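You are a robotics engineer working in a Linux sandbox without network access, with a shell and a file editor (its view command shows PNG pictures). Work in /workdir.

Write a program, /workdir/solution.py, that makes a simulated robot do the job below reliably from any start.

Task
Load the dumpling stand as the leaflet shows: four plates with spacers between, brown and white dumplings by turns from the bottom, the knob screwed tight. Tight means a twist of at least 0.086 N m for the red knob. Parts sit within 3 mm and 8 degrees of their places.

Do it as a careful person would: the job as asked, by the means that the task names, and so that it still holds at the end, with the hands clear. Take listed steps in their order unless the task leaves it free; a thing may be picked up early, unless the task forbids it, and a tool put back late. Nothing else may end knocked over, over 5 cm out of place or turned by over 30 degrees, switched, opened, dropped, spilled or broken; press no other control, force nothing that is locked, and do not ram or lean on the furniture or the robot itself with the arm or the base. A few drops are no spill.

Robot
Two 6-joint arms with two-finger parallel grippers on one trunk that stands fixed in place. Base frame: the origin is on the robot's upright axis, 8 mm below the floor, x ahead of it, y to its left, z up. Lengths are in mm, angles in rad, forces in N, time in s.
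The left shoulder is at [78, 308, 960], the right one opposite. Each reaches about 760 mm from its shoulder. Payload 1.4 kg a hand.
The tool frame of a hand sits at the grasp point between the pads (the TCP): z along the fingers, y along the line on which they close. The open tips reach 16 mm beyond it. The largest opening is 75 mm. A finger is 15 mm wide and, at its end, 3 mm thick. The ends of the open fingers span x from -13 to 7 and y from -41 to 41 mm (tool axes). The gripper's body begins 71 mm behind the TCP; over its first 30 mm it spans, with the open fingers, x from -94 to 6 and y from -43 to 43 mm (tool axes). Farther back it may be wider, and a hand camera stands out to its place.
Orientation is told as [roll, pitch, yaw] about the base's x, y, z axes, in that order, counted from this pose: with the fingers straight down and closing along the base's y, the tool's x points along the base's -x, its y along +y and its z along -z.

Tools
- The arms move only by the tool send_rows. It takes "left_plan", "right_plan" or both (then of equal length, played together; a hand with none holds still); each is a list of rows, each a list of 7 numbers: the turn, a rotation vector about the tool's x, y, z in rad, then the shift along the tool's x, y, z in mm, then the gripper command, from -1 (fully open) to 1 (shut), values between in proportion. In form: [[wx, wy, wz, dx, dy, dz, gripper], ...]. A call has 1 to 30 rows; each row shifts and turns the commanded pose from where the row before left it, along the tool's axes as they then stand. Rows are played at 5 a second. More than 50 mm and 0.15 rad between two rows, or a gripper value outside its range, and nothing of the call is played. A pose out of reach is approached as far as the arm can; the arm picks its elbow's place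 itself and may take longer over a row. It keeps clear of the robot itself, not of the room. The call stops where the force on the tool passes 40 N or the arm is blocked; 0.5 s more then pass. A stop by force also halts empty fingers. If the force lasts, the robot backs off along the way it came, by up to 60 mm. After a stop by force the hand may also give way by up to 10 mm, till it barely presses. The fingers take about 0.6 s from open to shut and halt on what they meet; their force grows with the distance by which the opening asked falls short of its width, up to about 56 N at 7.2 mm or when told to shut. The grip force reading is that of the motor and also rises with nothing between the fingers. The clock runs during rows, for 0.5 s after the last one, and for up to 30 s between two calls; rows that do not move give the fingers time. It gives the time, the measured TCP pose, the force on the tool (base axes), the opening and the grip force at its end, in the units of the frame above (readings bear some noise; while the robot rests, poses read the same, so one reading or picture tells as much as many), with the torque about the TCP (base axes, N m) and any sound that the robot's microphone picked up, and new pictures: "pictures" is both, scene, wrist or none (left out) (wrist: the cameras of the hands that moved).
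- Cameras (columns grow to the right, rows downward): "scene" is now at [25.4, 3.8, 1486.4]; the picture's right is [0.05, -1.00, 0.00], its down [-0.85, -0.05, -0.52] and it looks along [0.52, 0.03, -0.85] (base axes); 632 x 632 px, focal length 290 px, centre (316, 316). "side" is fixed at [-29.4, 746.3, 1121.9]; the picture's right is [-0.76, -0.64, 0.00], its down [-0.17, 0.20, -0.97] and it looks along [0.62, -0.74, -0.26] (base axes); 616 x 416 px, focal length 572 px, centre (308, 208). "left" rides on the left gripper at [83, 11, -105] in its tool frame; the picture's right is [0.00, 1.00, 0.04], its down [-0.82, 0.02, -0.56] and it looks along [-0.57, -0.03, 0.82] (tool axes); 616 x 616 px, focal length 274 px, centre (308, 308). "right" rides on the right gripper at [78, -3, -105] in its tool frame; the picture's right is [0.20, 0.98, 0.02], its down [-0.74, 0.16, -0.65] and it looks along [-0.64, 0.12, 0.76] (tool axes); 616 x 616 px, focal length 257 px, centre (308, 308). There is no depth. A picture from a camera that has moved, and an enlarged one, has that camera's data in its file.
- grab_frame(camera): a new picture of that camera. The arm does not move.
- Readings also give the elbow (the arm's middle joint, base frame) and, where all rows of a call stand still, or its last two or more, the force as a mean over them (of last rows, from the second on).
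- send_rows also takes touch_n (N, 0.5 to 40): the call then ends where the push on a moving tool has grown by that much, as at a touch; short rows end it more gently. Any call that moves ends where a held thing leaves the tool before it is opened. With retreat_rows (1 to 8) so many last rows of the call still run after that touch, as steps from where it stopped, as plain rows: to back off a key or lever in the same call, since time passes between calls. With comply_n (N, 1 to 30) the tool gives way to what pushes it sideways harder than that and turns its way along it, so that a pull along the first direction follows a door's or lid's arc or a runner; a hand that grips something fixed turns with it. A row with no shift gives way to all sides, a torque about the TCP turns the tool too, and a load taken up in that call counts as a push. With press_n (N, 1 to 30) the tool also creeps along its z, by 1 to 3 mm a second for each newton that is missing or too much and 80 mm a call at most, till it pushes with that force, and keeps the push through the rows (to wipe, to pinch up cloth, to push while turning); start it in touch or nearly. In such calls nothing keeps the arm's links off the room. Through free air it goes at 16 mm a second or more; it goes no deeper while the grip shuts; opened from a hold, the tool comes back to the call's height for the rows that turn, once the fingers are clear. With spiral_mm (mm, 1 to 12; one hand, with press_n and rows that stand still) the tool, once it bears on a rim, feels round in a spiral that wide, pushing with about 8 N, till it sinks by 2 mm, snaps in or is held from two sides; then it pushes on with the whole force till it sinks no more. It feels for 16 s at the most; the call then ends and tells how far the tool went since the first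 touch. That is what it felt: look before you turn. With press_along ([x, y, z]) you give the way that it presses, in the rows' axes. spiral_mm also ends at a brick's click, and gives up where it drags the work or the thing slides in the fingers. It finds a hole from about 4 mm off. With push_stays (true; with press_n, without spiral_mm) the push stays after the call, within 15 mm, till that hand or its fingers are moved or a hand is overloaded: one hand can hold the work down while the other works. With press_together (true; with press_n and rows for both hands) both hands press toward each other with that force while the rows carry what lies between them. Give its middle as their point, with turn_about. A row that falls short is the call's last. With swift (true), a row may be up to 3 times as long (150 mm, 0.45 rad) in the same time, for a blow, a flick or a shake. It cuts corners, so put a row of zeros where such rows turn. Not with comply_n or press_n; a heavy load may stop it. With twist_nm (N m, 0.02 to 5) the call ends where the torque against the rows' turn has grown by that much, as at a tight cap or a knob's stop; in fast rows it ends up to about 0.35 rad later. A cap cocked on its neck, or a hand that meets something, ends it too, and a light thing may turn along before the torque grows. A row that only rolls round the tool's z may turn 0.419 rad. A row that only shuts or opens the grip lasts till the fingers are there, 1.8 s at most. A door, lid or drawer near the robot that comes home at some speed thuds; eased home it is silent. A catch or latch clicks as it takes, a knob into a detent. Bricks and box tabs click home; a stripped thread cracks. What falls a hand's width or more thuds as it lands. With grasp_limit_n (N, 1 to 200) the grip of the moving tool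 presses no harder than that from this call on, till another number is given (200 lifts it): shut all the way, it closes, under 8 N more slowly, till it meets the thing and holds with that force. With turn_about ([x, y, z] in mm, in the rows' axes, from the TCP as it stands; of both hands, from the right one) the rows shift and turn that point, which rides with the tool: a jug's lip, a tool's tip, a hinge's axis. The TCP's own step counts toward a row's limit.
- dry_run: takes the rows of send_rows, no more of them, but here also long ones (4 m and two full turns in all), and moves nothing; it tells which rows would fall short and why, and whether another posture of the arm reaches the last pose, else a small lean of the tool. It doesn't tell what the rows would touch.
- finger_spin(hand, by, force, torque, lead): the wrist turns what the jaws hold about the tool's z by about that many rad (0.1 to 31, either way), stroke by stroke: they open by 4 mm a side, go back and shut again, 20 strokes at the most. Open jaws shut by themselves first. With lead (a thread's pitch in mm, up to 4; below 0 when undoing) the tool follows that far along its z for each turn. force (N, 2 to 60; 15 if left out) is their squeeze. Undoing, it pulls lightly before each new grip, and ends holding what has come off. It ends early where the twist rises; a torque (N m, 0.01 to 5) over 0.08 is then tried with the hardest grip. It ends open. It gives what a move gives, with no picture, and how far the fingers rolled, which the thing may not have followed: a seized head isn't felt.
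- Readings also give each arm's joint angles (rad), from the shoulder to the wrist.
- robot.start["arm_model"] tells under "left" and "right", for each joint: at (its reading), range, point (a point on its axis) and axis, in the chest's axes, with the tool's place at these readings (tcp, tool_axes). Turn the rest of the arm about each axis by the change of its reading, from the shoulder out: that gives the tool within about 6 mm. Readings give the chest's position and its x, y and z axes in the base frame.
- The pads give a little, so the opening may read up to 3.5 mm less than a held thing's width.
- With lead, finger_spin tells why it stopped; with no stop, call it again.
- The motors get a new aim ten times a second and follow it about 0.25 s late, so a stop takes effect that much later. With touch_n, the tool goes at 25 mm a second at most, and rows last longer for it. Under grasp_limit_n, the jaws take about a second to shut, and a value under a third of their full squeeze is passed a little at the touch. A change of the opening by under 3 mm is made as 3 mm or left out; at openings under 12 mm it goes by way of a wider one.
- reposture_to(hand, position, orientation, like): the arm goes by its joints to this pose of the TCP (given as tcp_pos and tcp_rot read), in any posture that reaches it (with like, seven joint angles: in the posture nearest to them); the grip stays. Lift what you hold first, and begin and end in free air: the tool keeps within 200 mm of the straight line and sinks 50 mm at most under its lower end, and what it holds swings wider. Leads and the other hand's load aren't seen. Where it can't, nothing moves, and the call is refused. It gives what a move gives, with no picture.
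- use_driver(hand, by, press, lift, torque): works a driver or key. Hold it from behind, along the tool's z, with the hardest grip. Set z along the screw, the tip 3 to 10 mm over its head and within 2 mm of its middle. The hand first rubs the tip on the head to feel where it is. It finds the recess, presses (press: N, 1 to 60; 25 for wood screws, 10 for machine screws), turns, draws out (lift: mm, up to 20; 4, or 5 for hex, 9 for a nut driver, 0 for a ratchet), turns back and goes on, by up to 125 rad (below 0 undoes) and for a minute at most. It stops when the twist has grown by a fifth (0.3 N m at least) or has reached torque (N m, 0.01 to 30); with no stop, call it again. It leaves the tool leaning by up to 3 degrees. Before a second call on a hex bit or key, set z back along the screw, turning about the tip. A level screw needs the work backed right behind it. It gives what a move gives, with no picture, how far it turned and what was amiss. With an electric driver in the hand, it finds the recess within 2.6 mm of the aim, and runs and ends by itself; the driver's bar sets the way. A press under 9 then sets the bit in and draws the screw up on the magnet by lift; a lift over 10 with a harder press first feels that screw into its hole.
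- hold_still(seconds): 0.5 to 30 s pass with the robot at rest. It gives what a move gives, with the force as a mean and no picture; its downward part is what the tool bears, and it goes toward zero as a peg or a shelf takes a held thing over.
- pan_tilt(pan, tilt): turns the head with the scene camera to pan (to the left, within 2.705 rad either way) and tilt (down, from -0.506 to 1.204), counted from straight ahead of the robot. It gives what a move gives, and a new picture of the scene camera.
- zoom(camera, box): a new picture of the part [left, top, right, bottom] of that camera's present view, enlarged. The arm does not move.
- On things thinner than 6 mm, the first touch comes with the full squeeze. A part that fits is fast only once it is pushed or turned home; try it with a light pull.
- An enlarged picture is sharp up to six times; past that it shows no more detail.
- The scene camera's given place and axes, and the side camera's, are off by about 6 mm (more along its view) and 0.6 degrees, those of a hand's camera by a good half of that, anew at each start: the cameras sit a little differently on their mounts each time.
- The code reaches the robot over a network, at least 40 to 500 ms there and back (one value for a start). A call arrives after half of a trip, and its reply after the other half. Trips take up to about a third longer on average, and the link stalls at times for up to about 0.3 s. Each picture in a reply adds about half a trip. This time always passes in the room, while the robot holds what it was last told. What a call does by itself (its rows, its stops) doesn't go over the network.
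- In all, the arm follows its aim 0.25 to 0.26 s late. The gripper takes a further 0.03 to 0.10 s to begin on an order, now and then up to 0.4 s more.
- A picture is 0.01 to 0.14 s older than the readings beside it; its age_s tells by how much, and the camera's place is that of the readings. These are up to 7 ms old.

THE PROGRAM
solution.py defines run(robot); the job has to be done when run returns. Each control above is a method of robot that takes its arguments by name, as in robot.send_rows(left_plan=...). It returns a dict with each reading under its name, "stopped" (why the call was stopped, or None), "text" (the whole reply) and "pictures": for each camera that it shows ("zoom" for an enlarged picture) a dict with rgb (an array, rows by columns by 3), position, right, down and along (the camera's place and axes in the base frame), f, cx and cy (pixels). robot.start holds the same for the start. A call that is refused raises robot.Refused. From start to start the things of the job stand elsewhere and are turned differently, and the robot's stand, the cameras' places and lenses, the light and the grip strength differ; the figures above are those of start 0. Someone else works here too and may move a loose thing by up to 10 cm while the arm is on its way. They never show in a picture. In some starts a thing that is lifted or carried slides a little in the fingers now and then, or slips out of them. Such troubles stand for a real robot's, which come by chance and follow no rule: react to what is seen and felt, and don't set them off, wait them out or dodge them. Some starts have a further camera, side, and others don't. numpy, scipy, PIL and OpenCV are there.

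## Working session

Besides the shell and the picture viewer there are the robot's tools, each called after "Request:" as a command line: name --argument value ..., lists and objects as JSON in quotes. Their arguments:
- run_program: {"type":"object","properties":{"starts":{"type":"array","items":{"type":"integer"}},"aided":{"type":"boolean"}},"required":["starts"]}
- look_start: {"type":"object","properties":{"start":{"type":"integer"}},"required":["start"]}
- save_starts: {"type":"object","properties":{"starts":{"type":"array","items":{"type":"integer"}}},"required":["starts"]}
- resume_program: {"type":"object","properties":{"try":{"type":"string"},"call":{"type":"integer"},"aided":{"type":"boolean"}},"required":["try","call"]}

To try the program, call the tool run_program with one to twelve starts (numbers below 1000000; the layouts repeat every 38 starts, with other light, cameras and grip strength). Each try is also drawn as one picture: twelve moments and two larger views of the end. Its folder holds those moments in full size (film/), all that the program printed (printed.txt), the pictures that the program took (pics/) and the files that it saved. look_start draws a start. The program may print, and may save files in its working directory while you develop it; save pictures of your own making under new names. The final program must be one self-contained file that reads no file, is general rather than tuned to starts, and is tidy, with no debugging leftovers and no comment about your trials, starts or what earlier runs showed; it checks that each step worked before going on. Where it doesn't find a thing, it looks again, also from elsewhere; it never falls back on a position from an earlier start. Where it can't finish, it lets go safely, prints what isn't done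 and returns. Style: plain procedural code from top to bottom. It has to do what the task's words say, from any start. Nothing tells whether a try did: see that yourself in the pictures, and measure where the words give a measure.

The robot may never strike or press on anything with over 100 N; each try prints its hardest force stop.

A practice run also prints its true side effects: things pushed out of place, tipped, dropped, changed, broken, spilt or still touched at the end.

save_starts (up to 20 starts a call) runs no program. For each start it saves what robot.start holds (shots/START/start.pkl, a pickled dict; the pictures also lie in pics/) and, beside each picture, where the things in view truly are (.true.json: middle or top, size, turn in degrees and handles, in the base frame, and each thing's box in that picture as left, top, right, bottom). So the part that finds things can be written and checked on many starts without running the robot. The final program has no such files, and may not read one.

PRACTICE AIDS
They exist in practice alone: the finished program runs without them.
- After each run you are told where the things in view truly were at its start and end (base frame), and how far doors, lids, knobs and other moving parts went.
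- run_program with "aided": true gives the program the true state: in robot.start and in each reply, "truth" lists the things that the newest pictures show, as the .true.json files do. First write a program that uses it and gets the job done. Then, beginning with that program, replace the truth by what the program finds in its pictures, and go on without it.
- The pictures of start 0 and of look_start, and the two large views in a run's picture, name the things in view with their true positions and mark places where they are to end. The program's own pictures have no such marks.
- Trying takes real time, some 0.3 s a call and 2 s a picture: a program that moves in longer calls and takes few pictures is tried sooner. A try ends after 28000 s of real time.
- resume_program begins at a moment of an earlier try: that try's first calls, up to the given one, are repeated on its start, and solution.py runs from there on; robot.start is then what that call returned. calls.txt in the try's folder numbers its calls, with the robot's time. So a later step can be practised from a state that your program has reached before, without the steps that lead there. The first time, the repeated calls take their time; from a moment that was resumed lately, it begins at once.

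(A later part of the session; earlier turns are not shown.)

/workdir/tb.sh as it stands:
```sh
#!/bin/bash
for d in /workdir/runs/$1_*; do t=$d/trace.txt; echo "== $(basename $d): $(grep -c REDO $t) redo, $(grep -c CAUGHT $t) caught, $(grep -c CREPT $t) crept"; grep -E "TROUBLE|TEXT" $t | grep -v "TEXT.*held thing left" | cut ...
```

Request:
run_program --starts '[29,67,105,195,203,209,212,215,70,66,73,74]' --aided true

```text
start 29: the program ran to its end; ended at 2238 s after 1714 calls; force stops 0; side effects: none; picture: runs/071_start29/film.png
truly, at the start (base frame, mm): stand foot middle [531.0, 209.0, 837.0], turned -65.0 degrees; steamer plate middle [547.0, 366.0, 758.0], turned -161.0 degrees; brown dumpling middle [637.0, -149.0, 768.0], turned 136.0 degrees; brown dumpling middle [563.0, -147.0, 768.0], turned 156.0 degrees; brown dumpling middle [514.0, -162.0, 768.0], turned -148.0 degrees; black spacer middle [416.0, 248.0, 757.0], turned 114.0 degrees; steamer plate middle [530.0, 542.0, 758.0], turned 121.0 degrees; white dumpling middle [625.0, -24.0, 768.0], turned -13.0 degrees; white dumpling middle [537.0, -31.0, 768.0], turned -87.0 degrees; white dumpling middle [456.0, -48.0, 768.0], turned 127.0 degrees; black spacer middle [458.0, 169.0, 757.0], turned -165.0 degrees; steamer plate middle [398.0, 363.0, 758.0], turned 10.0 degrees; brown dumpling middle [619.0, -87.0, 768.0], turned -143.0 degrees; brown dumpling middle [563.0, -84.0, 768.0], turned 137.0 degrees; brown dumpling middle [482.0, -100.0, 768.0], turned -99.0 degrees; black spacer middle [437.0, 112.0, 757.0], turned -134.0 degrees
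truly, at the end (base frame, mm): stand foot middle [508.0, 198.0, 837.0], turned -100.0 degrees; steamer plate middle [508.0, 197.0, 817.0], turned -23.0 degrees; brown dumpling middle [545.0, 203.0, 869.0], turned 8.0 degrees; brown dumpling middle [543.0, 205.0, 783.0], turned 15.0 degrees; brown dumpling middle [484.0, 225.0, 783.0], turned -164.0 degrees; black spacer middle [508.0, 198.0, 881.0], turned 63.0 degrees; steamer plate middle [507.0, 197.0, 903.0], turned -139.0 degrees; white dumpling middle [495.0, 163.0, 911.0], turned 2.0 degrees; white dumpling middle [545.0, 202.0, 826.0], turned 116.0 degrees; white dumpling middle [484.0, 224.0, 911.0], turned 111.0 degrees; black spacer middle [508.0, 198.0, 796.0], turned 134.0 degrees; steamer plate middle [508.0, 198.0, 775.0], turned -140.0 degrees; brown dumpling middle [493.0, 163.0, 869.0], turned -154.0 degrees; brown dumpling middle [485.0, 226.0, 869.0], turned 109.0 degrees; brown dumpling middle [495.0, 162.0, 783.0], turned -107.0 degrees; black spacer middle [508.0, 198.0, 839.0], turned 118.0 degrees
The stand is loaded: parts within 2.3 mm and 1 degrees, knob twisted with 0.10 N m.

start 67: the program ran to its end; ended at 2763 s after 2216 calls; force stops 0; side effects: none; picture: runs/071_start67/film.png
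truly, at the start (base frame, mm): stand foot middle [531.0, 209.0, 837.0], turned -65.0 degrees; steamer plate middle [547.0, 366.0, 758.0], turned -161.0 degrees; brown dumpling middle [637.0, -149.0, 768.0], turned 136.0 degrees; brown dumpling middle [563.0, -147.0, 768.0], turned 156.0 degrees; brown dumpling middle [514.0, -162.0, 768.0], turned -148.0 degrees; black spacer middle [416.0, 249.0, 757.0], turned 114.0 degrees; steamer plate middle [529.0, 542.0, 758.0], turned 121.0 degrees; white dumpling middle [625.0, -24.0, 768.0], turned -13.0 degrees; white dumpling middle [537.0, -31.0, 768.0], turned -87.0 degrees; white dumpling middle [456.0, -48.0, 768.0], turned 127.0 degrees; black spacer middle [458.0, 169.0, 757.0], turned -165.0 degrees; steamer plate middle [398.0, 363.0, 758.0], turned 10.0 degrees; brown dumpling middle [619.0, -87.0, 768.0], turned -143.0 degrees; brown dumpling middle [563.0, -84.0, 768.0], turned 137.0 degrees; brown dumpling middle [482.0, -100.0, 768.0], turned -99.0 degrees; black spacer middle [437.0, 112.0, 757.0], turned -134.0 degrees
truly, at the end (base frame, mm): stand foot middle [497.0, 196.0, 837.0], turned -84.0 degrees; steamer plate middle [496.0, 196.0, 860.0], turned -6.0 degrees; brown dumpling middle [467.0, 216.0, 783.0], turned 153.0 degrees; brown dumpling middle [493.0, 158.0, 783.0], turned 164.0 degrees; brown dumpling middle [530.0, 210.0, 783.0], turned 107.0 degrees; black spacer middle [497.0, 196.0, 881.0], turned 81.0 degrees; steamer plate middle [496.0, 195.0, 903.0], turned -125.0 degrees; white dumpling middle [492.0, 160.0, 912.0], turned 19.0 degrees; white dumpling middle [529.0, 212.0, 911.0], turned 140.0 degrees; white dumpling middle [491.0, 158.0, 826.0], turned 143.0 degrees; black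 spacer middle [497.0, 196.0, 796.0], turned 118.0 degrees; steamer plate middle [496.0, 195.0, 775.0], turned -125.0 degrees; brown dumpling middle [467.0, 218.0, 869.0], turned -157.0 degrees; brown dumpling middle [492.0, 160.0, 869.0], turned 134.0 degrees; brown dumpling middle [530.0, 211.0, 869.0], turned 125.0 degrees; black spacer middle [497.0, 196.0, 839.0], turned -165.0 degrees
Not sure: a white dumpling may be out of its place.
The stand is loaded: parts within 2.3 mm and 3 degrees, knob twisted with 0.20 N m.

start 105: the program ran to its end; ended at 2763 s after 2074 calls; force stops 0; side effects: none; picture: runs/071_start105/film.png
truly, at the start (base frame, mm): stand foot middle [531.0, 209.0, 837.0], turned -65.0 degrees; steamer plate middle [547.0, 366.0, 758.0], turned -161.0 degrees; brown dumpling middle [637.0, -149.0, 768.0], turned 136.0 degrees; brown dumpling middle [563.0, -147.0, 768.0], turned 156.0 degrees; brown dumpling middle [514.0, -162.0, 768.0], turned -148.0 degrees; black spacer middle [416.0, 248.0, 757.0], turned 114.0 degrees; steamer plate middle [530.0, 542.0, 758.0], turned 121.0 degrees; white dumpling middle [625.0, -24.0, 768.0], turned -13.0 degrees; white dumpling middle [537.0, -31.0, 768.0], turned -87.0 degrees; white dumpling middle [456.0, -48.0, 768.0], turned 127.0 degrees; black spacer middle [458.0, 169.0, 757.0], turned -165.0 degrees; steamer plate middle [398.0, 363.0, 758.0], turned 10.0 degrees; brown dumpling middle [619.0, -87.0, 768.0], turned -143.0 degrees; brown dumpling middle [563.0, -84.0, 768.0], turned 137.0 degrees; brown dumpling middle [482.0, -100.0, 768.0], turned -99.0 degrees; black spacer middle [437.0, 112.0, 757.0], turned -134.0 degrees
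truly, at the end (base frame, mm): stand foot middle [500.0, 203.0, 837.0], turned -94.0 degrees; steamer plate middle [499.0, 204.0, 860.0], turned -9.0 degrees; brown dumpling middle [470.0, 224.0, 783.0], turned 141.0 degrees; brown dumpling middle [470.0, 228.0, 869.0], turned 140.0 degrees; brown dumpling middle [533.0, 217.0, 783.0], turned 107.0 degrees; black spacer middle [500.0, 203.0, 881.0], turned 79.0 degrees; steamer plate middle [499.0, 203.0, 903.0], turned -125.0 degrees; white dumpling middle [496.0, 168.0, 912.0], turned 20.0 degrees; white dumpling middle [528.0, 227.0, 826.0], turned 149.0 degrees; white dumpling middle [468.0, 226.0, 911.0], turned 129.0 degrees; black spacer middle [500.0, 203.0, 796.0], turned 131.0 degrees; steamer plate middle [499.0, 203.0, 775.0], turned -126.0 degrees; brown dumpling middle [491.0, 169.0, 869.0], turned -129.0 degrees; brown dumpling middle [494.0, 166.0, 783.0], turned 128.0 degrees; brown dumpling middle [533.0, 219.0, 869.0], turned 110.0 degrees; black spacer middle [500.0, 203.0, 839.0], turned -174.0 degrees
The stand is loaded: parts within 1.9 mm and 1 degrees, knob twisted with 0.42 N m.

start 195: the program ran to its end; ended at 1915 s after 1449 calls; force stops 0; side effects: none; picture: runs/071_start195/film.png
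truly, at the start (base frame, mm): stand foot middle [534.0, 130.0, 845.0], turned -159.0 degrees; steamer plate middle [563.0, 328.0, 765.0], turned -11.0 degrees; brown dumpling middle [598.0, -237.0, 775.0], turned 37.0 degrees; brown dumpling middle [548.0, -256.0, 775.0], turned 43.0 degrees; brown dumpling middle [478.0, -242.0, 775.0], turned 83.0 degrees; black spacer middle [416.0, 182.0, 764.0], turned 36.0 degrees; steamer plate middle [533.0, 470.0, 765.0], turned 174.0 degrees; white dumpling middle [603.0, -97.0, 775.0], turned 151.0 degrees; white dumpling middle [531.0, -94.0, 775.0], turned -60.0 degrees; white dumpling middle [474.0, -104.0, 775.0], turned 131.0 degrees; black spacer middle [442.0, 130.0, 764.0], turned -129.0 degrees; steamer plate middle [400.0, 308.0, 765.0], turned -128.0 degrees; brown dumpling middle [616.0, -177.0, 775.0], turned 174.0 degrees; brown dumpling middle [546.0, -176.0, 775.0], turned -178.0 degrees; brown dumpling middle [464.0, -179.0, 775.0], turned -31.0 degrees; black spacer middle [447.0, 62.0, 764.0], turned -180.0 degrees
truly, at the end (base frame, mm): stand foot middle [535.0, 134.0, 845.0], turned -170.0 degrees; steamer plate middle [535.0, 134.0, 910.0], turned -118.0 degrees; brown dumpling middle [536.0, 97.0, 876.0], turned 47.0 degrees; brown dumpling middle [537.0, 97.0, 791.0], turned 95.0 degrees; brown dumpling middle [502.0, 151.0, 791.0], turned 99.0 degrees; black spacer middle [536.0, 135.0, 846.0], turned 18.0 degrees; steamer plate middle [535.0, 134.0, 868.0], turned 1.0 degrees; white dumpling middle [567.0, 152.0, 834.0], turned 24.0 degrees; white dumpling middle [501.0, 151.0, 919.0], turned -101.0 degrees; white dumpling middle [503.0, 153.0, 834.0], turned 107.0 degrees; black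 spacer middle [535.0, 135.0, 803.0], turned -132.0 degrees; steamer plate middle [535.0, 134.0, 782.0], turned 123.0 degrees; brown dumpling middle [503.0, 151.0, 876.0], turned -167.0 degrees; brown dumpling middle [567.0, 153.0, 876.0], turned 66.0 degrees; brown dumpling middle [567.0, 154.0, 791.0], turned -159.0 degrees; black spacer middle [535.0, 135.0, 889.0], turned 175.0 degrees
The stand is loaded: parts within 0.8 mm and 1 degrees, knob twisted with 0.40 N m.

start 203: the program ran to its end; ended at 2160 s after 1516 calls; force stops 0; side effects: none; picture: runs/071_start203/film.png
truly, at the start (base frame, mm): stand foot middle [565.0, -111.0, 843.0], turned -9.0 degrees; steamer plate middle [630.0, 83.0, 760.0], turned 122.0 degrees; brown dumpling middle [554.0, -428.0, 771.0], turned -126.0 degrees; brown dumpling middle [491.0, -422.0, 771.0], turned -16.0 degrees; brown dumpling middle [431.0, -437.0, 771.0], turned -147.0 degrees; black spacer middle [475.0, -42.0, 759.0], turned -178.0 degrees; steamer plate middle [663.0, 227.0, 760.0], turned 122.0 degrees; white dumpling middle [563.0, -304.0, 771.0], turned -29.0 degrees; white dumpling middle [497.0, -304.0, 771.0], turned -124.0 degrees; white dumpling middle [419.0, -303.0, 771.0], turned 17.0 degrees; black spacer middle [467.0, -74.0, 759.0], turned 134.0 degrees; steamer plate middle [471.0, 86.0, 760.0], turned -12.0 degrees; brown dumpling middle [554.0, -364.0, 771.0], turned 136.0 degrees; brown dumpling middle [495.0, -361.0, 771.0], turned 26.0 degrees; brown dumpling middle [431.0, -349.0, 771.0], turned 160.0 degrees; black spacer middle [454.0, -134.0, 759.0], turned -58.0 degrees
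truly, at the end (base frame, mm): stand foot middle [564.0, -115.0, 843.0], turned -16.0 degrees; steamer plate middle [565.0, -115.0, 822.0], turned -20.0 degrees; brown dumpling middle [540.0, -85.0, 876.0], turned -128.0 degrees; brown dumpling middle [602.0, -107.0, 877.0], turned -125.0 degrees; brown dumpling middle [604.0, -108.0, 787.0], turned 101.0 degrees; black spacer middle [565.0, -114.0, 890.0], turned 164.0 degrees; steamer plate middle [565.0, -114.0, 867.0], turned -20.0 degrees; white dumpling middle [552.0, -151.0, 921.0], turned -2.0 degrees; white dumpling middle [603.0, -107.0, 832.0], turned 114.0 degrees; white dumpling middle [601.0, -106.0, 921.0], turned -100.0 degrees; black spacer middle [565.0, -114.0, 845.0], turned 92.0 degrees; steamer plate middle [565.0, -115.0, 778.0], turned -140.0 degrees; brown dumpling middle [551.0, -151.0, 787.0], turned 172.0 degrees; brown dumpling middle [540.0, -86.0, 787.0], turned 31.0 degrees; brown dumpling middle [552.0, -150.0, 877.0], turned -114.0 degrees; black spacer middle [565.0, -114.0, 800.0], turned -63.0 degrees
The stand is loaded: parts within 1.6 mm and 1 degrees, knob twisted with 0.35 N m.

start 209: the program ran to its end; ended at 2139 s after 1651 calls; force stops 0; side effects: none; picture: runs/071_start209/film.png
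truly, at the start (base frame, mm): stand foot middle [512.0, 56.0, 830.0], turned -69.0 degrees; steamer plate middle [492.0, 257.0, 750.0], turned -9.0 degrees; brown dumpling middle [422.0, -88.0, 760.0], turned 103.0 degrees; brown dumpling middle [504.0, -75.0, 760.0], turned -60.0 degrees; brown dumpling middle [554.0, -58.0, 760.0], turned -113.0 degrees; black spacer middle [367.0, 84.0, 749.0], turned 61.0 degrees; steamer plate middle [460.0, 402.0, 750.0], turned -121.0 degrees; white dumpling middle [442.0, -221.0, 760.0], turned 40.0 degrees; white dumpling middle [506.0, -219.0, 760.0], turned 15.0 degrees; white dumpling middle [583.0, -197.0, 760.0], turned -168.0 degrees; black spacer middle [388.0, 49.0, 749.0], turned 69.0 degrees; steamer plate middle [347.0, 214.0, 750.0], turned 41.0 degrees; brown dumpling middle [447.0, -147.0, 760.0], turned -156.0 degrees; brown dumpling middle [496.0, -149.0, 760.0], turned 14.0 degrees; brown dumpling middle [565.0, -130.0, 760.0], turned 131.0 degrees; black spacer middle [413.0, -8.0, 749.0], turned -65.0 degrees
truly, at the end (base frame, mm): stand foot middle [513.0, 64.0, 830.0], turned -82.0 degrees; steamer plate middle [513.0, 64.0, 810.0], turned -122.0 degrees; brown dumpling middle [545.0, 81.0, 861.0], turned -39.0 degrees; brown dumpling middle [546.0, 82.0, 776.0], turned 158.0 degrees; brown dumpling middle [482.0, 83.0, 861.0], turned -132.0 degrees; black spacer middle [513.0, 64.0, 831.0], turned 41.0 degrees; steamer plate middle [513.0, 63.0, 767.0], turned 119.0 degrees; white dumpling middle [481.0, 84.0, 818.0], turned 36.0 degrees; white dumpling middle [545.0, 81.0, 818.0], turned -99.0 degrees; white dumpling middle [515.0, 28.0, 904.0], turned -158.0 degrees; black spacer middle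 [513.0, 65.0, 788.0], turned 77.0 degrees; steamer plate middle [514.0, 64.0, 895.0], turned -119.0 degrees; brown dumpling middle [513.0, 26.0, 775.0], turned -126.0 degrees; brown dumpling middle [481.0, 82.0, 775.0], turned 2.0 degrees; brown dumpling middle [512.0, 26.0, 861.0], turned 152.0 degrees; black spacer middle [513.0, 64.0, 874.0], turned -62.0 degrees
The stand is loaded: parts within 1.6 mm and 1 degrees, knob twisted with 0.26 N m.

start 212: the program ran to its end; ended at 2296 s after 1644 calls; force stops 0; side effects: none; picture: runs/071_start212/film.png
truly, at the start (base frame, mm): stand foot middle [583.0, 80.0, 840.0], turned 164.0 degrees; steamer plate middle [580.0, 253.0, 755.0], turned 69.0 degrees; brown dumpling middle [589.0, -260.0, 765.0], turned -121.0 degrees; brown dumpling middle [530.0, -259.0, 765.0], turned 179.0 degrees; brown dumpling middle [448.0, -270.0, 765.0], turned 147.0 degrees; black spacer middle [433.0, 141.0, 754.0], turned -104.0 degrees; steamer plate middle [585.0, 413.0, 755.0], turned 95.0 degrees; white dumpling middle [580.0, -140.0, 765.0], turned 126.0 degrees; white dumpling middle [528.0, -121.0, 765.0], turned 56.0 degrees; white dumpling middle [457.0, -141.0, 765.0], turned -135.0 degrees; black spacer middle [446.0, 89.0, 754.0], turned -19.0 degrees; steamer plate middle [424.0, 249.0, 755.0], turned -26.0 degrees; brown dumpling middle [591.0, -210.0, 765.0], turned -71.0 degrees; brown dumpling middle [514.0, -204.0, 765.0], turned -114.0 degrees; brown dumpling middle [462.0, -192.0, 765.0], turned -11.0 degrees; black spacer middle [430.0, 17.0, 754.0], turned -110.0 degrees
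truly, at the end (base frame, mm): stand foot middle [582.0, 83.0, 840.0], turned 152.0 degrees; steamer plate middle [581.0, 83.0, 864.0], turned -127.0 degrees; brown dumpling middle [617.0, 99.0, 873.0], turned 84.0 degrees; brown dumpling middle [550.0, 106.0, 782.0], turned -168.0 degrees; brown dumpling middle [578.0, 44.0, 782.0], turned -177.0 degrees; black spacer middle [582.0, 84.0, 795.0], turned -120.0 degrees; steamer plate middle [582.0, 83.0, 909.0], turned -125.0 degrees; white dumpling middle [579.0, 43.0, 919.0], turned 130.0 degrees; white dumpling middle [577.0, 43.0, 828.0], turned 36.0 degrees; white dumpling middle [618.0, 100.0, 919.0], turned 95.0 degrees; black spacer middle [582.0, 83.0, 841.0], turned -43.0 degrees; steamer plate middle [582.0, 83.0, 818.0], turned -127.0 degrees; brown dumpling middle [549.0, 106.0, 873.0], turned -68.0 degrees; brown dumpling middle [618.0, 99.0, 782.0], turned 109.0 degrees; brown dumpling middle [577.0, 44.0, 873.0], turned -29.0 degrees; black spacer middle [582.0, 83.0, 887.0], turned -93.0 degrees
The stand is loaded: parts within 1.3 mm and 1 degrees, knob twisted with 0.18 N m.

start 215: the program ran to its end; ended at 2520 s after 1662 calls; force stops 0; side effects: none; picture: runs/071_start215/film.png
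truly, at the start (base frame, mm): stand foot middle [478.0, -217.0, 848.0], turned 70.0 degrees; steamer plate middle [507.0, -14.0, 764.0], turned -71.0 degrees; brown dumpling middle [376.0, -558.0, 775.0], turned -75.0 degrees; brown dumpling middle [300.0, -530.0, 775.0], turned 47.0 degrees; brown dumpling middle [248.0, -515.0, 775.0], turned 74.0 degrees; black spacer middle [321.0, -113.0, 763.0], turned -152.0 degrees; steamer plate middle [540.0, 143.0, 764.0], turned 95.0 degrees; white dumpling middle [415.0, -419.0, 775.0], turned -38.0 degrees; white dumpling middle [348.0, -404.0, 775.0], turned 116.0 degrees; white dumpling middle [264.0, -388.0, 775.0], turned -72.0 degrees; black spacer middle [323.0, -153.0, 763.0], turned -161.0 degrees; steamer plate middle [357.0, 2.0, 764.0], turned -70.0 degrees; brown dumpling middle [379.0, -499.0, 775.0], turned -131.0 degrees; brown dumpling middle [317.0, -479.0, 775.0], turned 141.0 degrees; brown dumpling middle [245.0, -466.0, 775.0], turned 110.0 degrees; black spacer middle [294.0, -229.0, 763.0], turned -44.0 degrees
truly, at the end (base frame, mm): stand foot middle [473.0, -211.0, 848.0], turned 52.0 degrees; steamer plate middle [472.0, -212.0, 917.0], turned 80.0 degrees; brown dumpling middle [511.0, -218.0, 791.0], turned -154.0 degrees; brown dumpling middle [512.0, -217.0, 881.0], turned 18.0 degrees; brown dumpling middle [458.0, -175.0, 881.0], turned -165.0 degrees; black spacer middle [474.0, -211.0, 804.0], turned 178.0 degrees; steamer plate middle [473.0, -212.0, 827.0], turned -40.0 degrees; white dumpling middle [511.0, -217.0, 926.0], turned -154.0 degrees; white dumpling middle [458.0, -175.0, 836.0], turned 132.0 degrees; white dumpling middle [447.0, -242.0, 926.0], turned 28.0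 degrees; black spacer middle [474.0, -211.0, 849.0], turned 98.0 degrees; steamer plate middle [472.0, -212.0, 872.0], turned -159.0 degrees; brown dumpling middle [458.0, -176.0, 791.0], turned -111.0 degrees; brown dumpling middle [449.0, -243.0, 791.0], turned -124.0 degrees; brown dumpling middle [448.0, -242.0, 881.0], turned 55.0 degrees; black spacer middle [473.0, -211.0, 894.0], turned -155.0 degrees
The stand is loaded: parts within 1.2 mm and 1 degrees, knob twisted with 0.25 N m.

start 70: the program ran to its end; ended at 3719 s after 2232 calls; force stops 0; side effects: none; picture: runs/071_start70/film.png
truly, at the start (base frame, mm): stand foot middle [584.0, -205.0, 844.0], turned -112.0 degrees; steamer plate middle [660.0, -52.0, 765.0], turned 150.0 degrees; brown dumpling middle [529.0, -571.0, 775.0], turned 39.0 degrees; brown dumpling middle [483.0, -564.0, 775.0], turned -34.0 degrees; brown dumpling middle [394.0, -530.0, 775.0], turned -80.0 degrees; black spacer middle [494.0, -124.0, 764.0], turned 15.0 degrees; steamer plate middle [713.0, 106.0, 765.0], turned -139.0 degrees; white dumpling middle [557.0, -462.0, 775.0], turned 89.0 degrees; white dumpling middle [513.0, -450.0, 775.0], turned 100.0 degrees; white dumpling middle [429.0, -421.0, 775.0], turned 119.0 degrees; black spacer middle [478.0, -190.0, 764.0], turned 150.0 degrees; steamer plate middle [515.0, -15.0, 765.0], turned -178.0 degrees; brown dumpling middle [541.0, -524.0, 775.0], turned 133.0 degrees; brown dumpling middle [480.0, -497.0, 775.0], turned -58.0 degrees; brown dumpling middle [417.0, -468.0, 775.0], turned -17.0 degrees; black spacer middle [472.0, -254.0, 764.0], turned -14.0 degrees
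truly, at the end (base frame, mm): stand foot middle [585.0, -78.0, 844.0], turned -137.0 degrees; steamer plate middle [585.0, -79.0, 782.0], turned -46.0 degrees; brown dumpling middle [576.0, -43.0, 875.0], turned 34.0 degrees; brown dumpling middle [558.0, -106.0, 790.0], turned 30.0 degrees; brown dumpling middle [621.0, -89.0, 790.0], turned 163.0 degrees; black spacer middle [586.0, -78.0, 845.0], turned -52.0 degrees; steamer plate middle [585.0, -78.0, 909.0], turned 59.0 degrees; white dumpling middle [551.0, -94.0, 918.0], turned 105.0 degrees; white dumpling middle [150.0, -157.0, 63.0], turned 154.0 degrees; white dumpling middle [723.0, -187.0, 759.0], turned 102.0 degrees; steamer plate middle [585.0, -78.0, 824.0], turned 72.0 degrees; brown dumpling middle [620.0, -89.0, 875.0], turned 47.0 degrees; brown dumpling middle [576.0, -44.0, 790.0], turned -65.0 degrees; brown dumpling middle [559.0, -103.0, 875.0], turned 69.0 degrees; black spacer middle [585.0, -78.0, 803.0], turned -47.0 degrees; steamer plate middle [585.0, -78.0, 867.0], turned -47.0 degrees
Stopped, as no further white dumpling is to be seen. Not done: white dumpling.

start 66: the program ran to its end; ended at 2650 s after 1836 calls; force stops 0; side effects: none; picture: runs/071_start66/film.png
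truly, at the start (base frame, mm): stand foot middle [579.0, -137.0, 842.0], turned -166.0 degrees; steamer plate middle [653.0, 28.0, 762.0], turned -176.0 degrees; brown dumpling middle [479.0, -279.0, 772.0], turned -28.0 degrees; brown dumpling middle [543.0, -284.0, 772.0], turned -71.0 degrees; brown dumpling middle [597.0, -292.0, 772.0], turned 105.0 degrees; black spacer middle [487.0, -66.0, 761.0], turned -119.0 degrees; steamer plate middle [664.0, 189.0, 762.0], turned 20.0 degrees; white dumpling middle [460.0, -385.0, 772.0], turned -105.0 degrees; white dumpling middle [510.0, -411.0, 772.0], turned -62.0 degrees; white dumpling middle [578.0, -412.0, 772.0], turned 39.0 degrees; black spacer middle [465.0, -130.0, 761.0], turned -166.0 degrees; steamer plate middle [491.0, 38.0, 762.0], turned -81.0 degrees; brown dumpling middle [454.0, -339.0, 772.0], turned -89.0 degrees; brown dumpling middle [522.0, -335.0, 772.0], turned -60.0 degrees; brown dumpling middle [587.0, -353.0, 772.0], turned -131.0 degrees; black spacer middle [477.0, -174.0, 761.0], turned -14.0 degrees
truly, at the end (base frame, mm): stand foot middle [560.0, -112.0, 842.0], turned 178.0 degrees; steamer plate middle [561.0, -112.0, 908.0], turned -26.0 degrees; brown dumpling middle [597.0, -111.0, 788.0], turned -171.0 degrees; brown dumpling middle [543.0, -145.0, 788.0], turned -53.0 degrees; brown dumpling middle [596.0, -111.0, 874.0], turned -31.0 degrees; black spacer middle [561.0, -112.0, 800.0], turned -143.0 degrees; steamer plate middle [560.0, -113.0, 822.0], turned -147.0 degrees; white dumpling middle [707.0, -290.0, 756.0], turned 161.0 degrees; white dumpling middle [544.0, -145.0, 916.0], turned -19.0 degrees; white dumpling middle [543.0, -146.0, 831.0], turned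 59.0 degrees; black spacer middle [561.0, -112.0, 843.0], turned 174.0 degrees; steamer plate middle [561.0, -112.0, 865.0], turned 90.0 degrees; brown dumpling middle [543.0, -144.0, 874.0], turned -35.0 degrees; brown dumpling middle [541.0, -82.0, 788.0], turned -70.0 degrees; brown dumpling middle [543.0, -78.0, 874.0], turned -127.0 degrees; black spacer middle [561.0, -112.0, 886.0], turned -25.0 degrees
Stopped, as no further white dumpling is to be seen. Not done: white dumpling.

start 73: the program ran to its end; ended at 2656 s after 1510 calls; force stops 0; side effects: none; picture: runs/071_start73/film.png
truly, at the start (base frame, mm): stand foot middle [478.0, -155.0, 839.0], turned 172.0 degrees; steamer plate middle [575.0, -9.0, 756.0], turned -165.0 degrees; brown dumpling middle [478.0, -511.0, 766.0], turned 157.0 degrees; brown dumpling middle [400.0, -501.0, 766.0], turned 102.0 degrees; brown dumpling middle [336.0, -481.0, 766.0], turned 166.0 degrees; black spacer middle [399.0, -97.0, 755.0], turned -10.0 degrees; steamer plate middle [600.0, 151.0, 756.0], turned -66.0 degrees; white dumpling middle [484.0, -388.0, 766.0], turned 118.0 degrees; white dumpling middle [429.0, -365.0, 766.0], turned -163.0 degrees; white dumpling middle [357.0, -371.0, 766.0], turned 106.0 degrees; black spacer middle [385.0, -126.0, 755.0], turned -98.0 degrees; steamer plate middle [411.0, 6.0, 756.0], turned 177.0 degrees; brown dumpling middle [483.0, -448.0, 766.0], turned -77.0 degrees; brown dumpling middle [419.0, -430.0, 766.0], turned -69.0 degrees; brown dumpling middle [361.0, -418.0, 766.0], turned -154.0 degrees; black spacer middle [384.0, -195.0, 755.0], turned -116.0 degrees
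truly, at the end (base frame, mm): stand foot middle [477.0, -146.0, 839.0], turned 155.0 degrees; steamer plate middle [476.0, -147.0, 862.0], turned 93.0 degrees; brown dumpling middle [456.0, -114.0, 872.0], turned 168.0 degrees; brown dumpling middle [515.0, -143.0, 783.0], turned -12.0 degrees; brown dumpling middle [516.0, -144.0, 872.0], turned 89.0 degrees; black spacer middle [477.0, -146.0, 840.0], turned -32.0 degrees; steamer plate middle [476.0, -146.0, 818.0], turned 91.0 degrees; white dumpling middle [516.0, -144.0, 916.0], turned -1.0 degrees; white dumpling middle [515.0, -145.0, 827.0], turned 65.0 degrees; white dumpling middle [459.0, -182.0, 916.0], turned 176.0 degrees; black spacer middle [477.0, -146.0, 796.0], turned -139.0 degrees; steamer plate middle [476.0, -147.0, 907.0], turned -27.0 degrees; brown dumpling middle [461.0, -182.0, 783.0], turned -34.0 degrees; brown dumpling middle [455.0, -115.0, 783.0], turned -72.0 degrees; brown dumpling middle [459.0, -182.0, 872.0], turned -68.0 degrees; black spacer middle [477.0, -146.0, 885.0], turned -156.0 degrees
The stand is loaded: parts within 1.2 mm and 1 degrees, knob twisted with 0.35 N m.

start 74: the program ran to its end; ended at 2763 s after 1750 calls; force stops 0; side effects: none; picture: runs/071_start74/film.png
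truly, at the start (base frame, mm): stand foot middle [573.0, -65.0, 841.0], turned -101.0 degrees; steamer plate middle [626.0, 81.0, 759.0], turned 128.0 degrees; brown dumpling middle [584.0, -465.0, 769.0], turned 110.0 degrees; brown dumpling middle [513.0, -450.0, 769.0], turned 118.0 degrees; brown dumpling middle [446.0, -453.0, 769.0], turned 115.0 degrees; black spacer middle [477.0, -21.0, 758.0], turned -36.0 degrees; steamer plate middle [629.0, 239.0, 759.0], turned -179.0 degrees; white dumpling middle [588.0, -325.0, 769.0], turned -45.0 degrees; white dumpling middle [539.0, -322.0, 769.0], turned 90.0 degrees; white dumpling middle [470.0, -310.0, 769.0], turned 134.0 degrees; black spacer middle [498.0, -73.0, 758.0], turned -70.0 degrees; steamer plate middle [476.0, 87.0, 759.0], turned -61.0 degrees; brown dumpling middle [601.0, -395.0, 769.0], turned 61.0 degrees; brown dumpling middle [514.0, -373.0, 769.0], turned 152.0 degrees; brown dumpling middle [451.0, -379.0, 769.0], turned 84.0 degrees; black spacer middle [471.0, -131.0, 758.0], turned -141.0 degrees
truly, at the end (base frame, mm): stand foot middle [592.0, -62.0, 841.0], turned -105.0 degrees; steamer plate middle [592.0, -62.0, 865.0], turned -11.0 degrees; brown dumpling middle [584.0, -100.0, 874.0], turned 161.0 degrees; brown dumpling middle [628.0, -50.0, 785.0], turned 21.0 degrees; brown dumpling middle [566.0, -36.0, 874.0], turned 141.0 degrees; black spacer middle [593.0, -61.0, 842.0], turned -45.0 degrees; steamer plate middle [592.0, -62.0, 820.0], turned -12.0 degrees; white dumpling middle [567.0, -36.0, 918.0], turned -32.0 degrees; white dumpling middle [584.0, -99.0, 918.0], turned 128.0 degrees; white dumpling middle [633.0, -176.0, 761.0], turned -155.0 degrees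; black spacer middle [592.0, -61.0, 798.0], turned -70.0 degrees; steamer plate middle [593.0, -62.0, 909.0], turned 108.0 degrees; brown dumpling middle [628.0, -47.0, 874.0], turned -38.0 degrees; brown dumpling middle [585.0, -100.0, 785.0], turned -153.0 degrees; brown dumpling middle [563.0, -37.0, 785.0], turned 89.0 degrees; black spacer middle [593.0, -62.0, 887.0], turned -170.0 degrees
Stopped, as no dumpling can be reached. Not done: white dumpling.
```

```bash
cd /workdir && ./tb.sh 071 10; python3 fin3.py 071; cat tr.sh
```

```text
== 071_start105: 3 redo, 0 caught, 0 crept
[940 1224s] NOTE TROUBLE the fingers did not get hold of the dumpling 
== 071_start195: 0 redo, 0 caught, 0 crept
== 071_start203: 1 redo, 2 caught, 0 crept
== 071_start209: 0 redo, 0 caught, 0 crept
== 071_start212: 1 redo, 0 caught, 0 crept
== 071_start215: 1 redo, 1 caught, 0 crept
== 071_start29: 0 redo, 0 caught, 0 crept
== 071_start66: 0 redo, 0 caught, 0 crept
[1014 1282s] NOTE TROUBLE the held plate or the stand is not where it should be 
[1613 2135s] TEXT send_rows ['heard: thud']
[1642 2166s] NOTE TROUBLE a dumpling has left its well 
[1657 2200s] NOTE TROUBLE no dumpling can be reached 
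[1684 2276s] NOTE TROUBLE no further white dumpling is to be seen 
[1709 2339s] NOTE TROUBLE no further white dumpling is to be seen 
[1734 2401s] NOTE TROUBLE no further white dumpling is to be seen 
[1759 2463s] NOTE TROUBLE no further white dumpling is to be seen 
[1784 2525s] NOTE TROUBLE no further white dumpling is to be seen 
[1809 2587s] NOTE TROUBLE no further white dumpling is to be seen 
== 071_start67: 7 redo, 0 caught, 0 crept
[658 856s] NOTE TROUBLE the dumpling does not lie as it seemed to 
[675 887s] NOTE TROUBLE the dumpling does not lie as it seemed to 
[972 1204s] NOTE TROUBLE the dumpling does not sit in the middle of its well 
== 071_start70: 1 redo, 0 caught, 0 crept
[400 623s] TEXT send_rows ['right hand out of reach, approached as far as the arm can: row 2 (row 2: the arm w
[400 623s] NOTE TROUBLE the right arm fell short of its aim 
[441 707s] TEXT send_rows ['right hand out of reach, approached as far as the arm can: row 1 (row 1: the arm w
[441 707s] NOTE TROUBLE the right arm fell short of its aim 
[482 791s] TEXT send_rows ['right hand out of reach, approached as far as the arm can: row 1 (row 1: the arm w
[482 791s] NOTE TROUBLE the right arm fell short of its aim 
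[530 888s] NOTE TROUBLE the right arm was stopped: stopped in row 7 (right hand): the held thing left the tool
[992 1573s] NOTE TROUBLE the held plate or the stand is not where it should be 
[1350 2086s] NOTE TROUBLE the held plate or the stand is not where it should be 
[1962 3031s] TEXT send_rows ['heard: thud, thud']
== 071_start73: 0 redo, 0 caught, 0 crept
[338 624s] NOTE TROUBLE the left arm was stopped: stopped in row 7 (left hand): the held thing left the tool; 
== 071_start74: 1 redo, 0 caught, 0 crept
[1566 2250s] TEXT send_rows ['heard: thud']
[1584 2266s] NOTE TROUBLE a dumpling has left its well 
[1599 2303s] NOTE TROUBLE no dumpling can be reached 
[1628 2389s] NOTE TROUBLE the dumpling does not lie as it seemed to 
[1647 2451s] NOTE TROUBLE no dumpling can be reached 
[1666 2512s] NOTE TROUBLE no dumpling can be reached 
[1695 2596s] NOTE TROUBLE the dumpling does not lie as it seemed to 
[1708 2627s] NOTE TROUBLE no dumpling can be reached 
[1727 2687s] NOTE TROUBLE no dumpling can be reached 
[1746 2747s] NOTE TROUBLE no dumpling can be reached 
071_start105 8
071_start195 7
071_start203 7
071_start209 6
071_start212 6
071_start215 6
071_start29 6 (-1, 1)(-2.0 0.9 T0.4 z8.5 n13)
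071_start66 6 (0, 2)(1.6 2.8 T12.8 z8.9 n19)
071_start67 8
071_start70 6
071_start73 6
071_start74 6
78 [-0.14  0.11  0.25  8.93] [0.56 0.69 1.43 0.41] [1.1 1.3 1.4 1.6 1.7 1.7 1.7 1.8 2.2 3.3]
#!/bin/bash
# tr.sh run from to [exclude-regex]
awk -v a=$2 -v b=$3 '{ if (match($0,/^\[[0-9]+/)) n=substr($0,2,RLENGTH-1)+0; if (n>=a && n<=b) print }' /workdir/runs/$1/trace.txt | grep -v -E "taken|joints allow|${4:-@@@}" | cut -c1-${W:-170}
```

```bash
cd /workdir && W=190 ./tr.sh 071_start66 1570 1625 "TRUTH (brown|black|steamer)" | tail -90
```

```text
[1574 2083s] NOTE knob turned -39.53 along 0.08 level 179.51 lean 0.05 M [0.03, -0.08, 0.03]
[1577 2091s]   drive right 22 [-1  1 -1  1  1 -1] [ 0.7 -6.2  6.5 -1.9 -0.3 -5.6] F [-5.5, 1.5, -1.1] gap 60.20
[1579 2092s] look left grip_knob<screw_down s=0.929 11 
[1580 2092s] look right grip_knob<screw_down s=0.929 9 
[1581 2094s]   drive right 1 [ 0  0  0  1  1 -1] [-0.  -0.  -0.   2.3  2.1 -3.1] F [-1.2, 0.2, 0.2] gap 60.20
[1581 2094s]  settle grip_knob<screw_down right 1 [-0.2   0.08  1.66]
[1583 2097s] NOTE gap 27.50 28.80 28.30
[1583 2097s] STEP 20 18 []
[1584 2100s]   drive right 14 [ 1  1 -1  1 -1  1] [ 2.4 -2.7 -4.4  1.8  2.5 -2.3] F [-1.7, -2.1, 3.3] gap 27.20
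[1585 2100s] seek st4 [0.85 0.79 0.7  0.48 0.4  0.3  0.29 0.25 0.28 0.31]
[1585 2100s] look left turn_knob<screw_down s=0.929 11 
[1585 2100s] NOTE knob turned 15.47 along 0.01 level 179.29 lean 0.04 M [0.01, -0.01, -0.03]
[1586 2104s]   drive right 12 [ 1  1 -1  1 -1  1] [ -1.    3.4 -11.    2.1   1.9   0.5] F [-2.9, -2.6, 1.4] gap 27.20
[1587 2104s] seek st4 [0.83 0.78 0.55 0.42 0.3  0.24 0.25 0.25]
[1587 2104s] look left turn_knob<screw_down s=0.929 11 
[1587 2104s] NOTE knob turned -39.53 along 0.10 level 179.19 lean 0.02 M [0.1, -0.19, 0.04]
[1590 2113s]   drive right 22 [-1  1 -1  1  1 -1] [  1.4   3.6 -12.    6.3  -3.8   3.5] F [-3.6, 0.7, -1.1] gap 60.20
[1592 2113s] look left grip_knob<screw_down s=0.929 11 
[1593 2113s] look right grip_knob<screw_down s=0.929 9 
[1594 2115s]   drive right 1 [ 0  0  0 -1  1  1] [-0.  -0.   0.  -6.9  1.3  6.8] F [-0.8, -0.1, 0.8] gap 60.20
[1594 2115s]  settle grip_knob<screw_down right 1 [0.55 0.57 0.64]
[1596 2118s] NOTE gap 27.20 28.80 28.50
[1596 2118s] STEP 20 19 []
[1597 2120s]   drive right 4 [ 1 -1  1 -1 -1  1] [ 4.3 -1.5 -4.4  0.   0.5  4.1] F [0.6, -1.2, 7.7] gap 27.20
[1598 2120s] seek st4 [0.84 0.8  0.65]
[1598 2120s] look left turn_knob<screw_down s=0.929 11 
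[1598 2120s] NOTE knob turned 65.47 along 0.15 level 179.10 lean 0.02 M [0.03, -0.06, 0.05]
[1599 2122s] TRUTH white dumpling (600.0, -110.0, 917.0, 0, 150.0)
[1599 2122s] TRUTH white dumpling (559.0, -159.0, 917.0, 0, -3.0)
[1599 2122s] TRUTH white dumpling (557.0, -158.0, 831.0, 0, 73.0)
[1599 2122s]   drive right 4 [ 1 -1  1 -1 -1  1] [  5.1  -4.3   3.3 -10.2  -7.    6.9] F [0.4, -2.2, 7.6] gap 27.20
[1600 2122s] seek st4 [0.82 0.77 0.66]
[1600 2122s] look left turn_knob<screw_down s=0.929 11 
[1600 2122s] NOTE knob turned 50.47 along -0.02 level 179.12 lean 0.12 M [-0.03, -0.13, 0.02]
[1601 2124s]   drive right 4 [ 1 -1  1 -1 -1  1] [ 2.3  1.5 -6.9 -0.4  0.7  1.6] F [-1.1, -1.6, 7.6] gap 27.20
[1602 2124s] seek st4 [0.84 0.79 0.57]
[1602 2124s] look left turn_knob<screw_down s=0.929 11 
[1602 2124s] NOTE knob turned 35.47 along 0.11 level 179.04 lean 0.03 M [-0.15, 0.02, 0.02]
[1603 2126s] TRUTH stand foot (565.0, -122.0, 842.0, 0, -168.0)
[1603 2126s]   drive right 4 [ 1 -1  1 -1 -1  1] [ 2.9  2.9 -8.1  0.  -6.8  7.8] F [-1.1, -1.3, 8.5] gap 27.20
[1604 2126s] seek st4 [0.83 0.79 0.63]
[1604 2126s] look left turn_knob<screw_down s=0.929 11 
[1604 2126s] NOTE knob turned 20.47 along 0.01 level 178.90 lean 0.03 M [-0.13, 0.06, 0.05]
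[1605 2128s] TRUTH white dumpling (601.0, -110.0, 917.0, 0, 150.0)
[1605 2128s] TRUTH white dumpling (558.0, -158.0, 831.0, 0, 73.0)
[1605 2128s]   drive right 4 [ 1  1 -1  1 -1  1] [-1.3 -1.1 -2.7 -1.9  4.5  1.1] F [-4.7, -1.4, 7.2] gap 27.20
[1606 2128s] seek st4 [0.84 0.8  0.71]
[1606 2128s] look left turn_knob<screw_down s=0.929 11 
[1606 2128s] NOTE knob turned 5.47 along -0.06 level 178.77 lean 0.21 M [-0.02, -0.05, 0.02]
[1607 2130s] TRUTH white dumpling (601.0, -109.0, 917.0, 0, 150.0)
[1607 2130s]   drive right 4 [ 1  1 -1  1 -1  1] [-1.4 -3.2  1.3 -6.3  2.2  1.1] F [-4.0, -2.8, 7.4] gap 27.20
[1608 2130s] seek st4 [0.84 0.78 0.68]
[1608 2130s] look left turn_knob<screw_down s=0.929 11 
[1608 2130s] NOTE knob turned -9.53 along 0.07 level 178.81 lean 0.20 M [0.09, -0.08, 0.02]
[1609 2132s] TRUTH stand foot (565.0, -121.0, 842.0, 0, -168.0)
[1609 2132s]   drive right 4 [ 1  1 -1  1 -1  1] [-5.  -4.4  1.8 -8.7  8.2 -4.2] F [-3.2, -1.4, 7.4] gap 27.20
[1610 2132s] seek st4 [0.85 0.8  0.71]
[1610 2132s] look left turn_knob<screw_down s=0.929 11 wh13:0.45/1
[1610 2132s] NOTE knob turned -24.53 along 0.17 level 178.87 lean 0.07 M [0.1, -0.02, 0.01]
[1611 2134s] TRUTH white dumpling (595.0, -163.0, 921.0, 118, -152.0)
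[1611 2134s] TRUTH white dumpling (558.0, -159.0, 916.0, 1, -4.0)
[1611 2134s] TRUTH white dumpling (557.0, -159.0, 830.0, 1, 74.0)
[1611 2134s]   drive right 4 [ 1  1 -1  1 -1  1] [ -2.8   3.9 -15.2   9.1  -1.2   8.1] F [-3.3, -2.5, 7.1] gap 27.20
[1612 2134s] TRUTH white dumpling (595.0, -171.0, 920.0, 123, -120.0)
[1612 2134s] seek st4 [0.6  0.58 0.42]
[1612 2134s] look left turn_knob<screw_down s=0.929 11 wh14:0.31/0 wh16:0.14/0 wh12:0.42/0
[1612 2134s] NOTE knob turned -39.53 along 0.43 level 178.84 lean 0.07 M [-0.02, -0.12, 0.03]
[1613 2135s] TEXT send_rows ['heard: thud']
[1613 2135s] TRUTH white dumpling (707.0, -290.0, 756.0, 131, 161.0)
[1613 2135s] TRUTH white dumpling (558.0, -158.0, 916.0, 0, -4.0)
[1614 2137s] TRUTH white dumpling (557.0, -159.0, 830.0, 0, 74.0)
[1615 2142s]   drive right 22 [-1  1 -1  1  1 -1] [ -0.7   7.6 -15.3   9.1   1.9  -2.3] F [-4.1, -0.1, -0.7] gap 60.20
[1617 2143s] look left grip_knob<screw_down s=0.929 11 wh14:0.28/0 wh16:0.10/0
[1618 2143s] look right grip_knob<screw_down s=0.929 9 br10:0.51/2 wh16:0.03/0 wh14:0.20/0 br5:0.00/0
[1619 2144s]   drive right 1 [ 0  0  0 -1  1  1] [-0.   0.   0.   2.4  5.1 -9.4] F [-1.1, 0.4, 0.3] gap 60.20
[1619 2144s]  settle grip_knob<screw_down right 1 [-0.33  0.32 -0.15]
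[1621 2147s] NOTE gap 27.50 28.80 27.70
[1621 2147s] STEP 20 20 [('wh14', 1.5), ('wh16', 2.9)]
[1622 2149s] TRUTH white dumpling (557.0, -159.0, 831.0, 0, 73.0)
[1622 2149s]   drive right 4 [ 1 -1  1 -1 -1  1] [ 5.1 -7.9 -1.2 -2.3 -7.7  9.7] F [1.2, -2.4, 7.9] gap 27.50
[1623 2149s] seek st4 [0.59 0.56 0.49]
[1623 2149s] look left turn_knob<screw_down s=0.929 11 wh14:0.31/0 wh16:0.11/0 wh12:0.39/0
[1623 2149s] NOTE knob turned 65.47 along 0.08 level 178.96 lean 0.19 M [-0.05, 0.01, 0.09]
[1624 2151s] TRUTH stand foot (564.0, -121.0, 842.0, 0, -169.0)
[1624 2151s] TRUTH white dumpling (557.0, -157.0, 916.0, 0, -6.0)
[1624 2151s] TRUTH white dumpling (556.0, -158.0, 831.0, 0, 72.0)
[1624 2151s]   drive right 4 [ 1 -1  1 -1 -1  1] [  3.9  -6.   -2.2  -2.8 -14.   12.2] F [0.7, -0.9, 6.0] gap 27.50
[1625 2151s] seek st4 [0.57 0.55 0.4 ]
[1625 2151s] look left turn_knob<screw_down s=0.929 11 wh14:0.35/0 wh16:0.14/0 wh12:0.32/1
[1625 2151s] NOTE knob turned 50.47 along 1.13 level 179.02 lean 0.27 M [0.11, -0.02, 0.21]
```

```bash
cd /workdir && grep -h "NOTE strokes" runs/071_*/trace.txt runs/067_*/trace.txt | cut -d' ' -f5- | tr '\n' ';'; echo; W=190 ./tr.sh 071_start74 1550 1570 "TRUTH (brown|black|steamer)" | tail -50
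```

```text
left 50.00 [ 50.24 -79.76];left 50.00 [ 45.38 -84.62];right 55.00 [ 80.82 -39.18];left 50.00 [ 35.45 -94.55];left 60.00 [ 32.6 -82.4];right 50.00 [ 75.06 -54.94];left 50.00 [ 49.89 -80.11];right 60.00 [ 80.47 -39.53];left 50.00 [ 50.23 -79.77];right 60.00 [ 77.01 -32.99];right 50.00 [ 84.97 -45.03];right 65.00 [ 78.77 -31.23];left 50.00 [ 44.93 -85.07];left 60.00 [ 39.38 -80.62];left 50.00 [ 44.44 -85.56];right 60.00 [ 77.46 -22.54];right 60.00 [ 87.4 -27.6];right 50.00 [ 83.5 -36.5];right 50.00 [ 80.94 -39.06];right 60.00 [ 77.67 -32.33];left 50.00 [ 36.47 -93.53];right 50.00 [ 88.43 -41.57];right 50.00 [ 94.78 -35.22];left 50.00 [ 43.54 -86.46];
[1550 2226s] seek st4 [0.84 0.77 0.67]
[1550 2226s] look left turn_knob<screw_down s=0.962 13 
[1550 2226s] NOTE knob turned 3.77 along 0.02 level 178.46 lean 0.04 M [0.11, -0.06, 0.06]
[1551 2228s]   drive right 4 [ 1  1 -1  1 -1  1] [ 0.4 -4.8 -4.4  6.1 -1.3 -4.5] F [-2.6, -1.8, 6.1] gap 28.10
[1552 2228s] seek st4 [0.85 0.8  0.67]
[1552 2228s] look left turn_knob<screw_down s=0.962 13 
[1552 2228s] NOTE knob turned -11.23 along 0.19 level 178.34 lean 0.05 M [0.13, -0.02, 0.03]
[1553 2231s] TRUTH white dumpling (564.0, -39.0, 918.0, 0, -25.0)
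[1553 2231s] TRUTH white dumpling (592.0, -100.0, 918.0, 0, 134.0)
[1553 2231s] TRUTH white dumpling (631.0, -45.0, 918.0, 0, 29.0)
[1553 2231s]   drive right 4 [ 1  1 -1  1 -1  1] [ 2.3 -4.1 -4.2  5.7 -9.6  2.8] F [-3.2, -4.0, 5.6] gap 28.10
[1554 2231s] TRUTH white dumpling (591.0, -100.0, 918.0, 0, 134.0)
[1554 2231s] seek st4 [0.84 0.79 0.64]
[1554 2231s] look left turn_knob<screw_down s=0.962 13 
[1554 2231s] NOTE knob turned -26.23 along 0.43 level 178.39 lean 0.13 M [0.07, -0.22, 0.03]
[1555 2233s] TRUTH white dumpling (564.0, -39.0, 918.0, 0, -26.0)
[1555 2233s]   drive right 2 [ 1  1 -1  1 -1  1] [  2.4   1.9 -16.1  16.6 -10.2   7.1] F [-3.3, -3.9, 5.0] gap 28.10
[1556 2233s] seek st4 [0.84 0.83]
[1556 2233s] look left turn_knob<screw_down s=0.962 13 
[1556 2233s] NOTE knob turned -31.23 along 0.26 level 178.39 lean 0.03 M [0.07, -0.09, 0.04]
[1559 2241s]   drive right 22 [-1  1 -1  1  1 -1] [ 0.8  3.  -3.   4.2 -2.5 -0.7] F [-4.6, -0.6, -1.1] gap 59.90
[1561 2242s] look left grip_knob<screw_down s=0.962 13 
[1562 2242s] look right grip_knob<screw_down s=0.962 9 
[1563 2244s]   drive right 1 [0 1 0 0 1 0] [ 0.  -1.8 -0.  -0.  -2.4  0. ] F [-3.0, 0.3, 0.3] gap 59.90
[1563 2244s]  settle grip_knob<screw_down right 1 [ 0.08 -0.19  0.9 ]
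[1565 2248s] NOTE gap 28.90 29.81 27.30
[1565 2248s] STEP 20 18 []
[1566 2250s] TEXT send_rows ['heard: thud']
[1566 2250s] TRUTH white dumpling (567.0, -37.0, 918.0, 0, -27.0)
[1566 2250s] TRUTH white dumpling (591.0, -99.0, 918.0, 0, 134.0)
[1566 2250s] TRUTH white dumpling (645.0, -170.0, 764.0, 97, -169.0)
[1566 2250s]   drive right 4 [ 1 -1  1 -1 -1  1] [  1.9 -11.2   9.6  -6.9  -3.2   3.1] F [1.9, 0.4, 5.8] gap 28.50
[1567 2250s] TRUTH white dumpling (634.0, -180.0, 760.0, 134, -149.0)
[1567 2250s] seek st4 [0.75 0.72 0.64]
[1567 2250s] look left turn_knob<screw_down s=0.962 13 wh12:0.49/0 br7:0.25/0 wh13:0.29/0 wh11:0.25/0
[1567 2250s] NOTE knob turned 63.77 along -0.04 level 178.36 lean 0.06 M [0.04, 0.09, 0.07]
[1568 2252s] TRUTH stand foot (595.0, -61.0, 841.0, 0, -101.0)
[1568 2252s] TRUTH white dumpling (590.0, -99.0, 918.0, 0, 134.0)
[1568 2252s] TRUTH white dumpling (633.0, -176.0, 761.0, 120, -155.0)
[1568 2252s]   drive right 4 [ 1 -1  1 -1 -1  1] [ 2.3 -5.8 -4.7 11.5 -8.7  0.4] F [2.6, 0.5, 6.0] gap 28.50
[1569 2252s] seek st4 [0.75 0.72 0.49]
[1569 2252s] look left turn_knob<screw_down s=0.962 13 wh12:0.54/0 br7:0.25/0 wh13:0.32/0 wh11:0.53/1
[1569 2252s] NOTE knob turned 48.77 along 0.20 level 178.35 lean 0.19 M [0.04, 0.14, 0.26]
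[1570 2254s] TRUTH stand foot (592.0, -62.0, 841.0, 0, -105.0)
[1570 2254s] TRUTH white dumpling (567.0, -35.0, 918.0, 0, -32.0)
[1570 2254s] TRUTH white dumpling (585.0, -99.0, 918.0, 0, 129.0)
[1570 2254s]   drive right 4 [ 1 -1  1 -1 -1  1] [  5.9  -1.1  -7.    0.8 -26.3  10.2] F [0.0, -1.6, 7.5] gap 28.50
```

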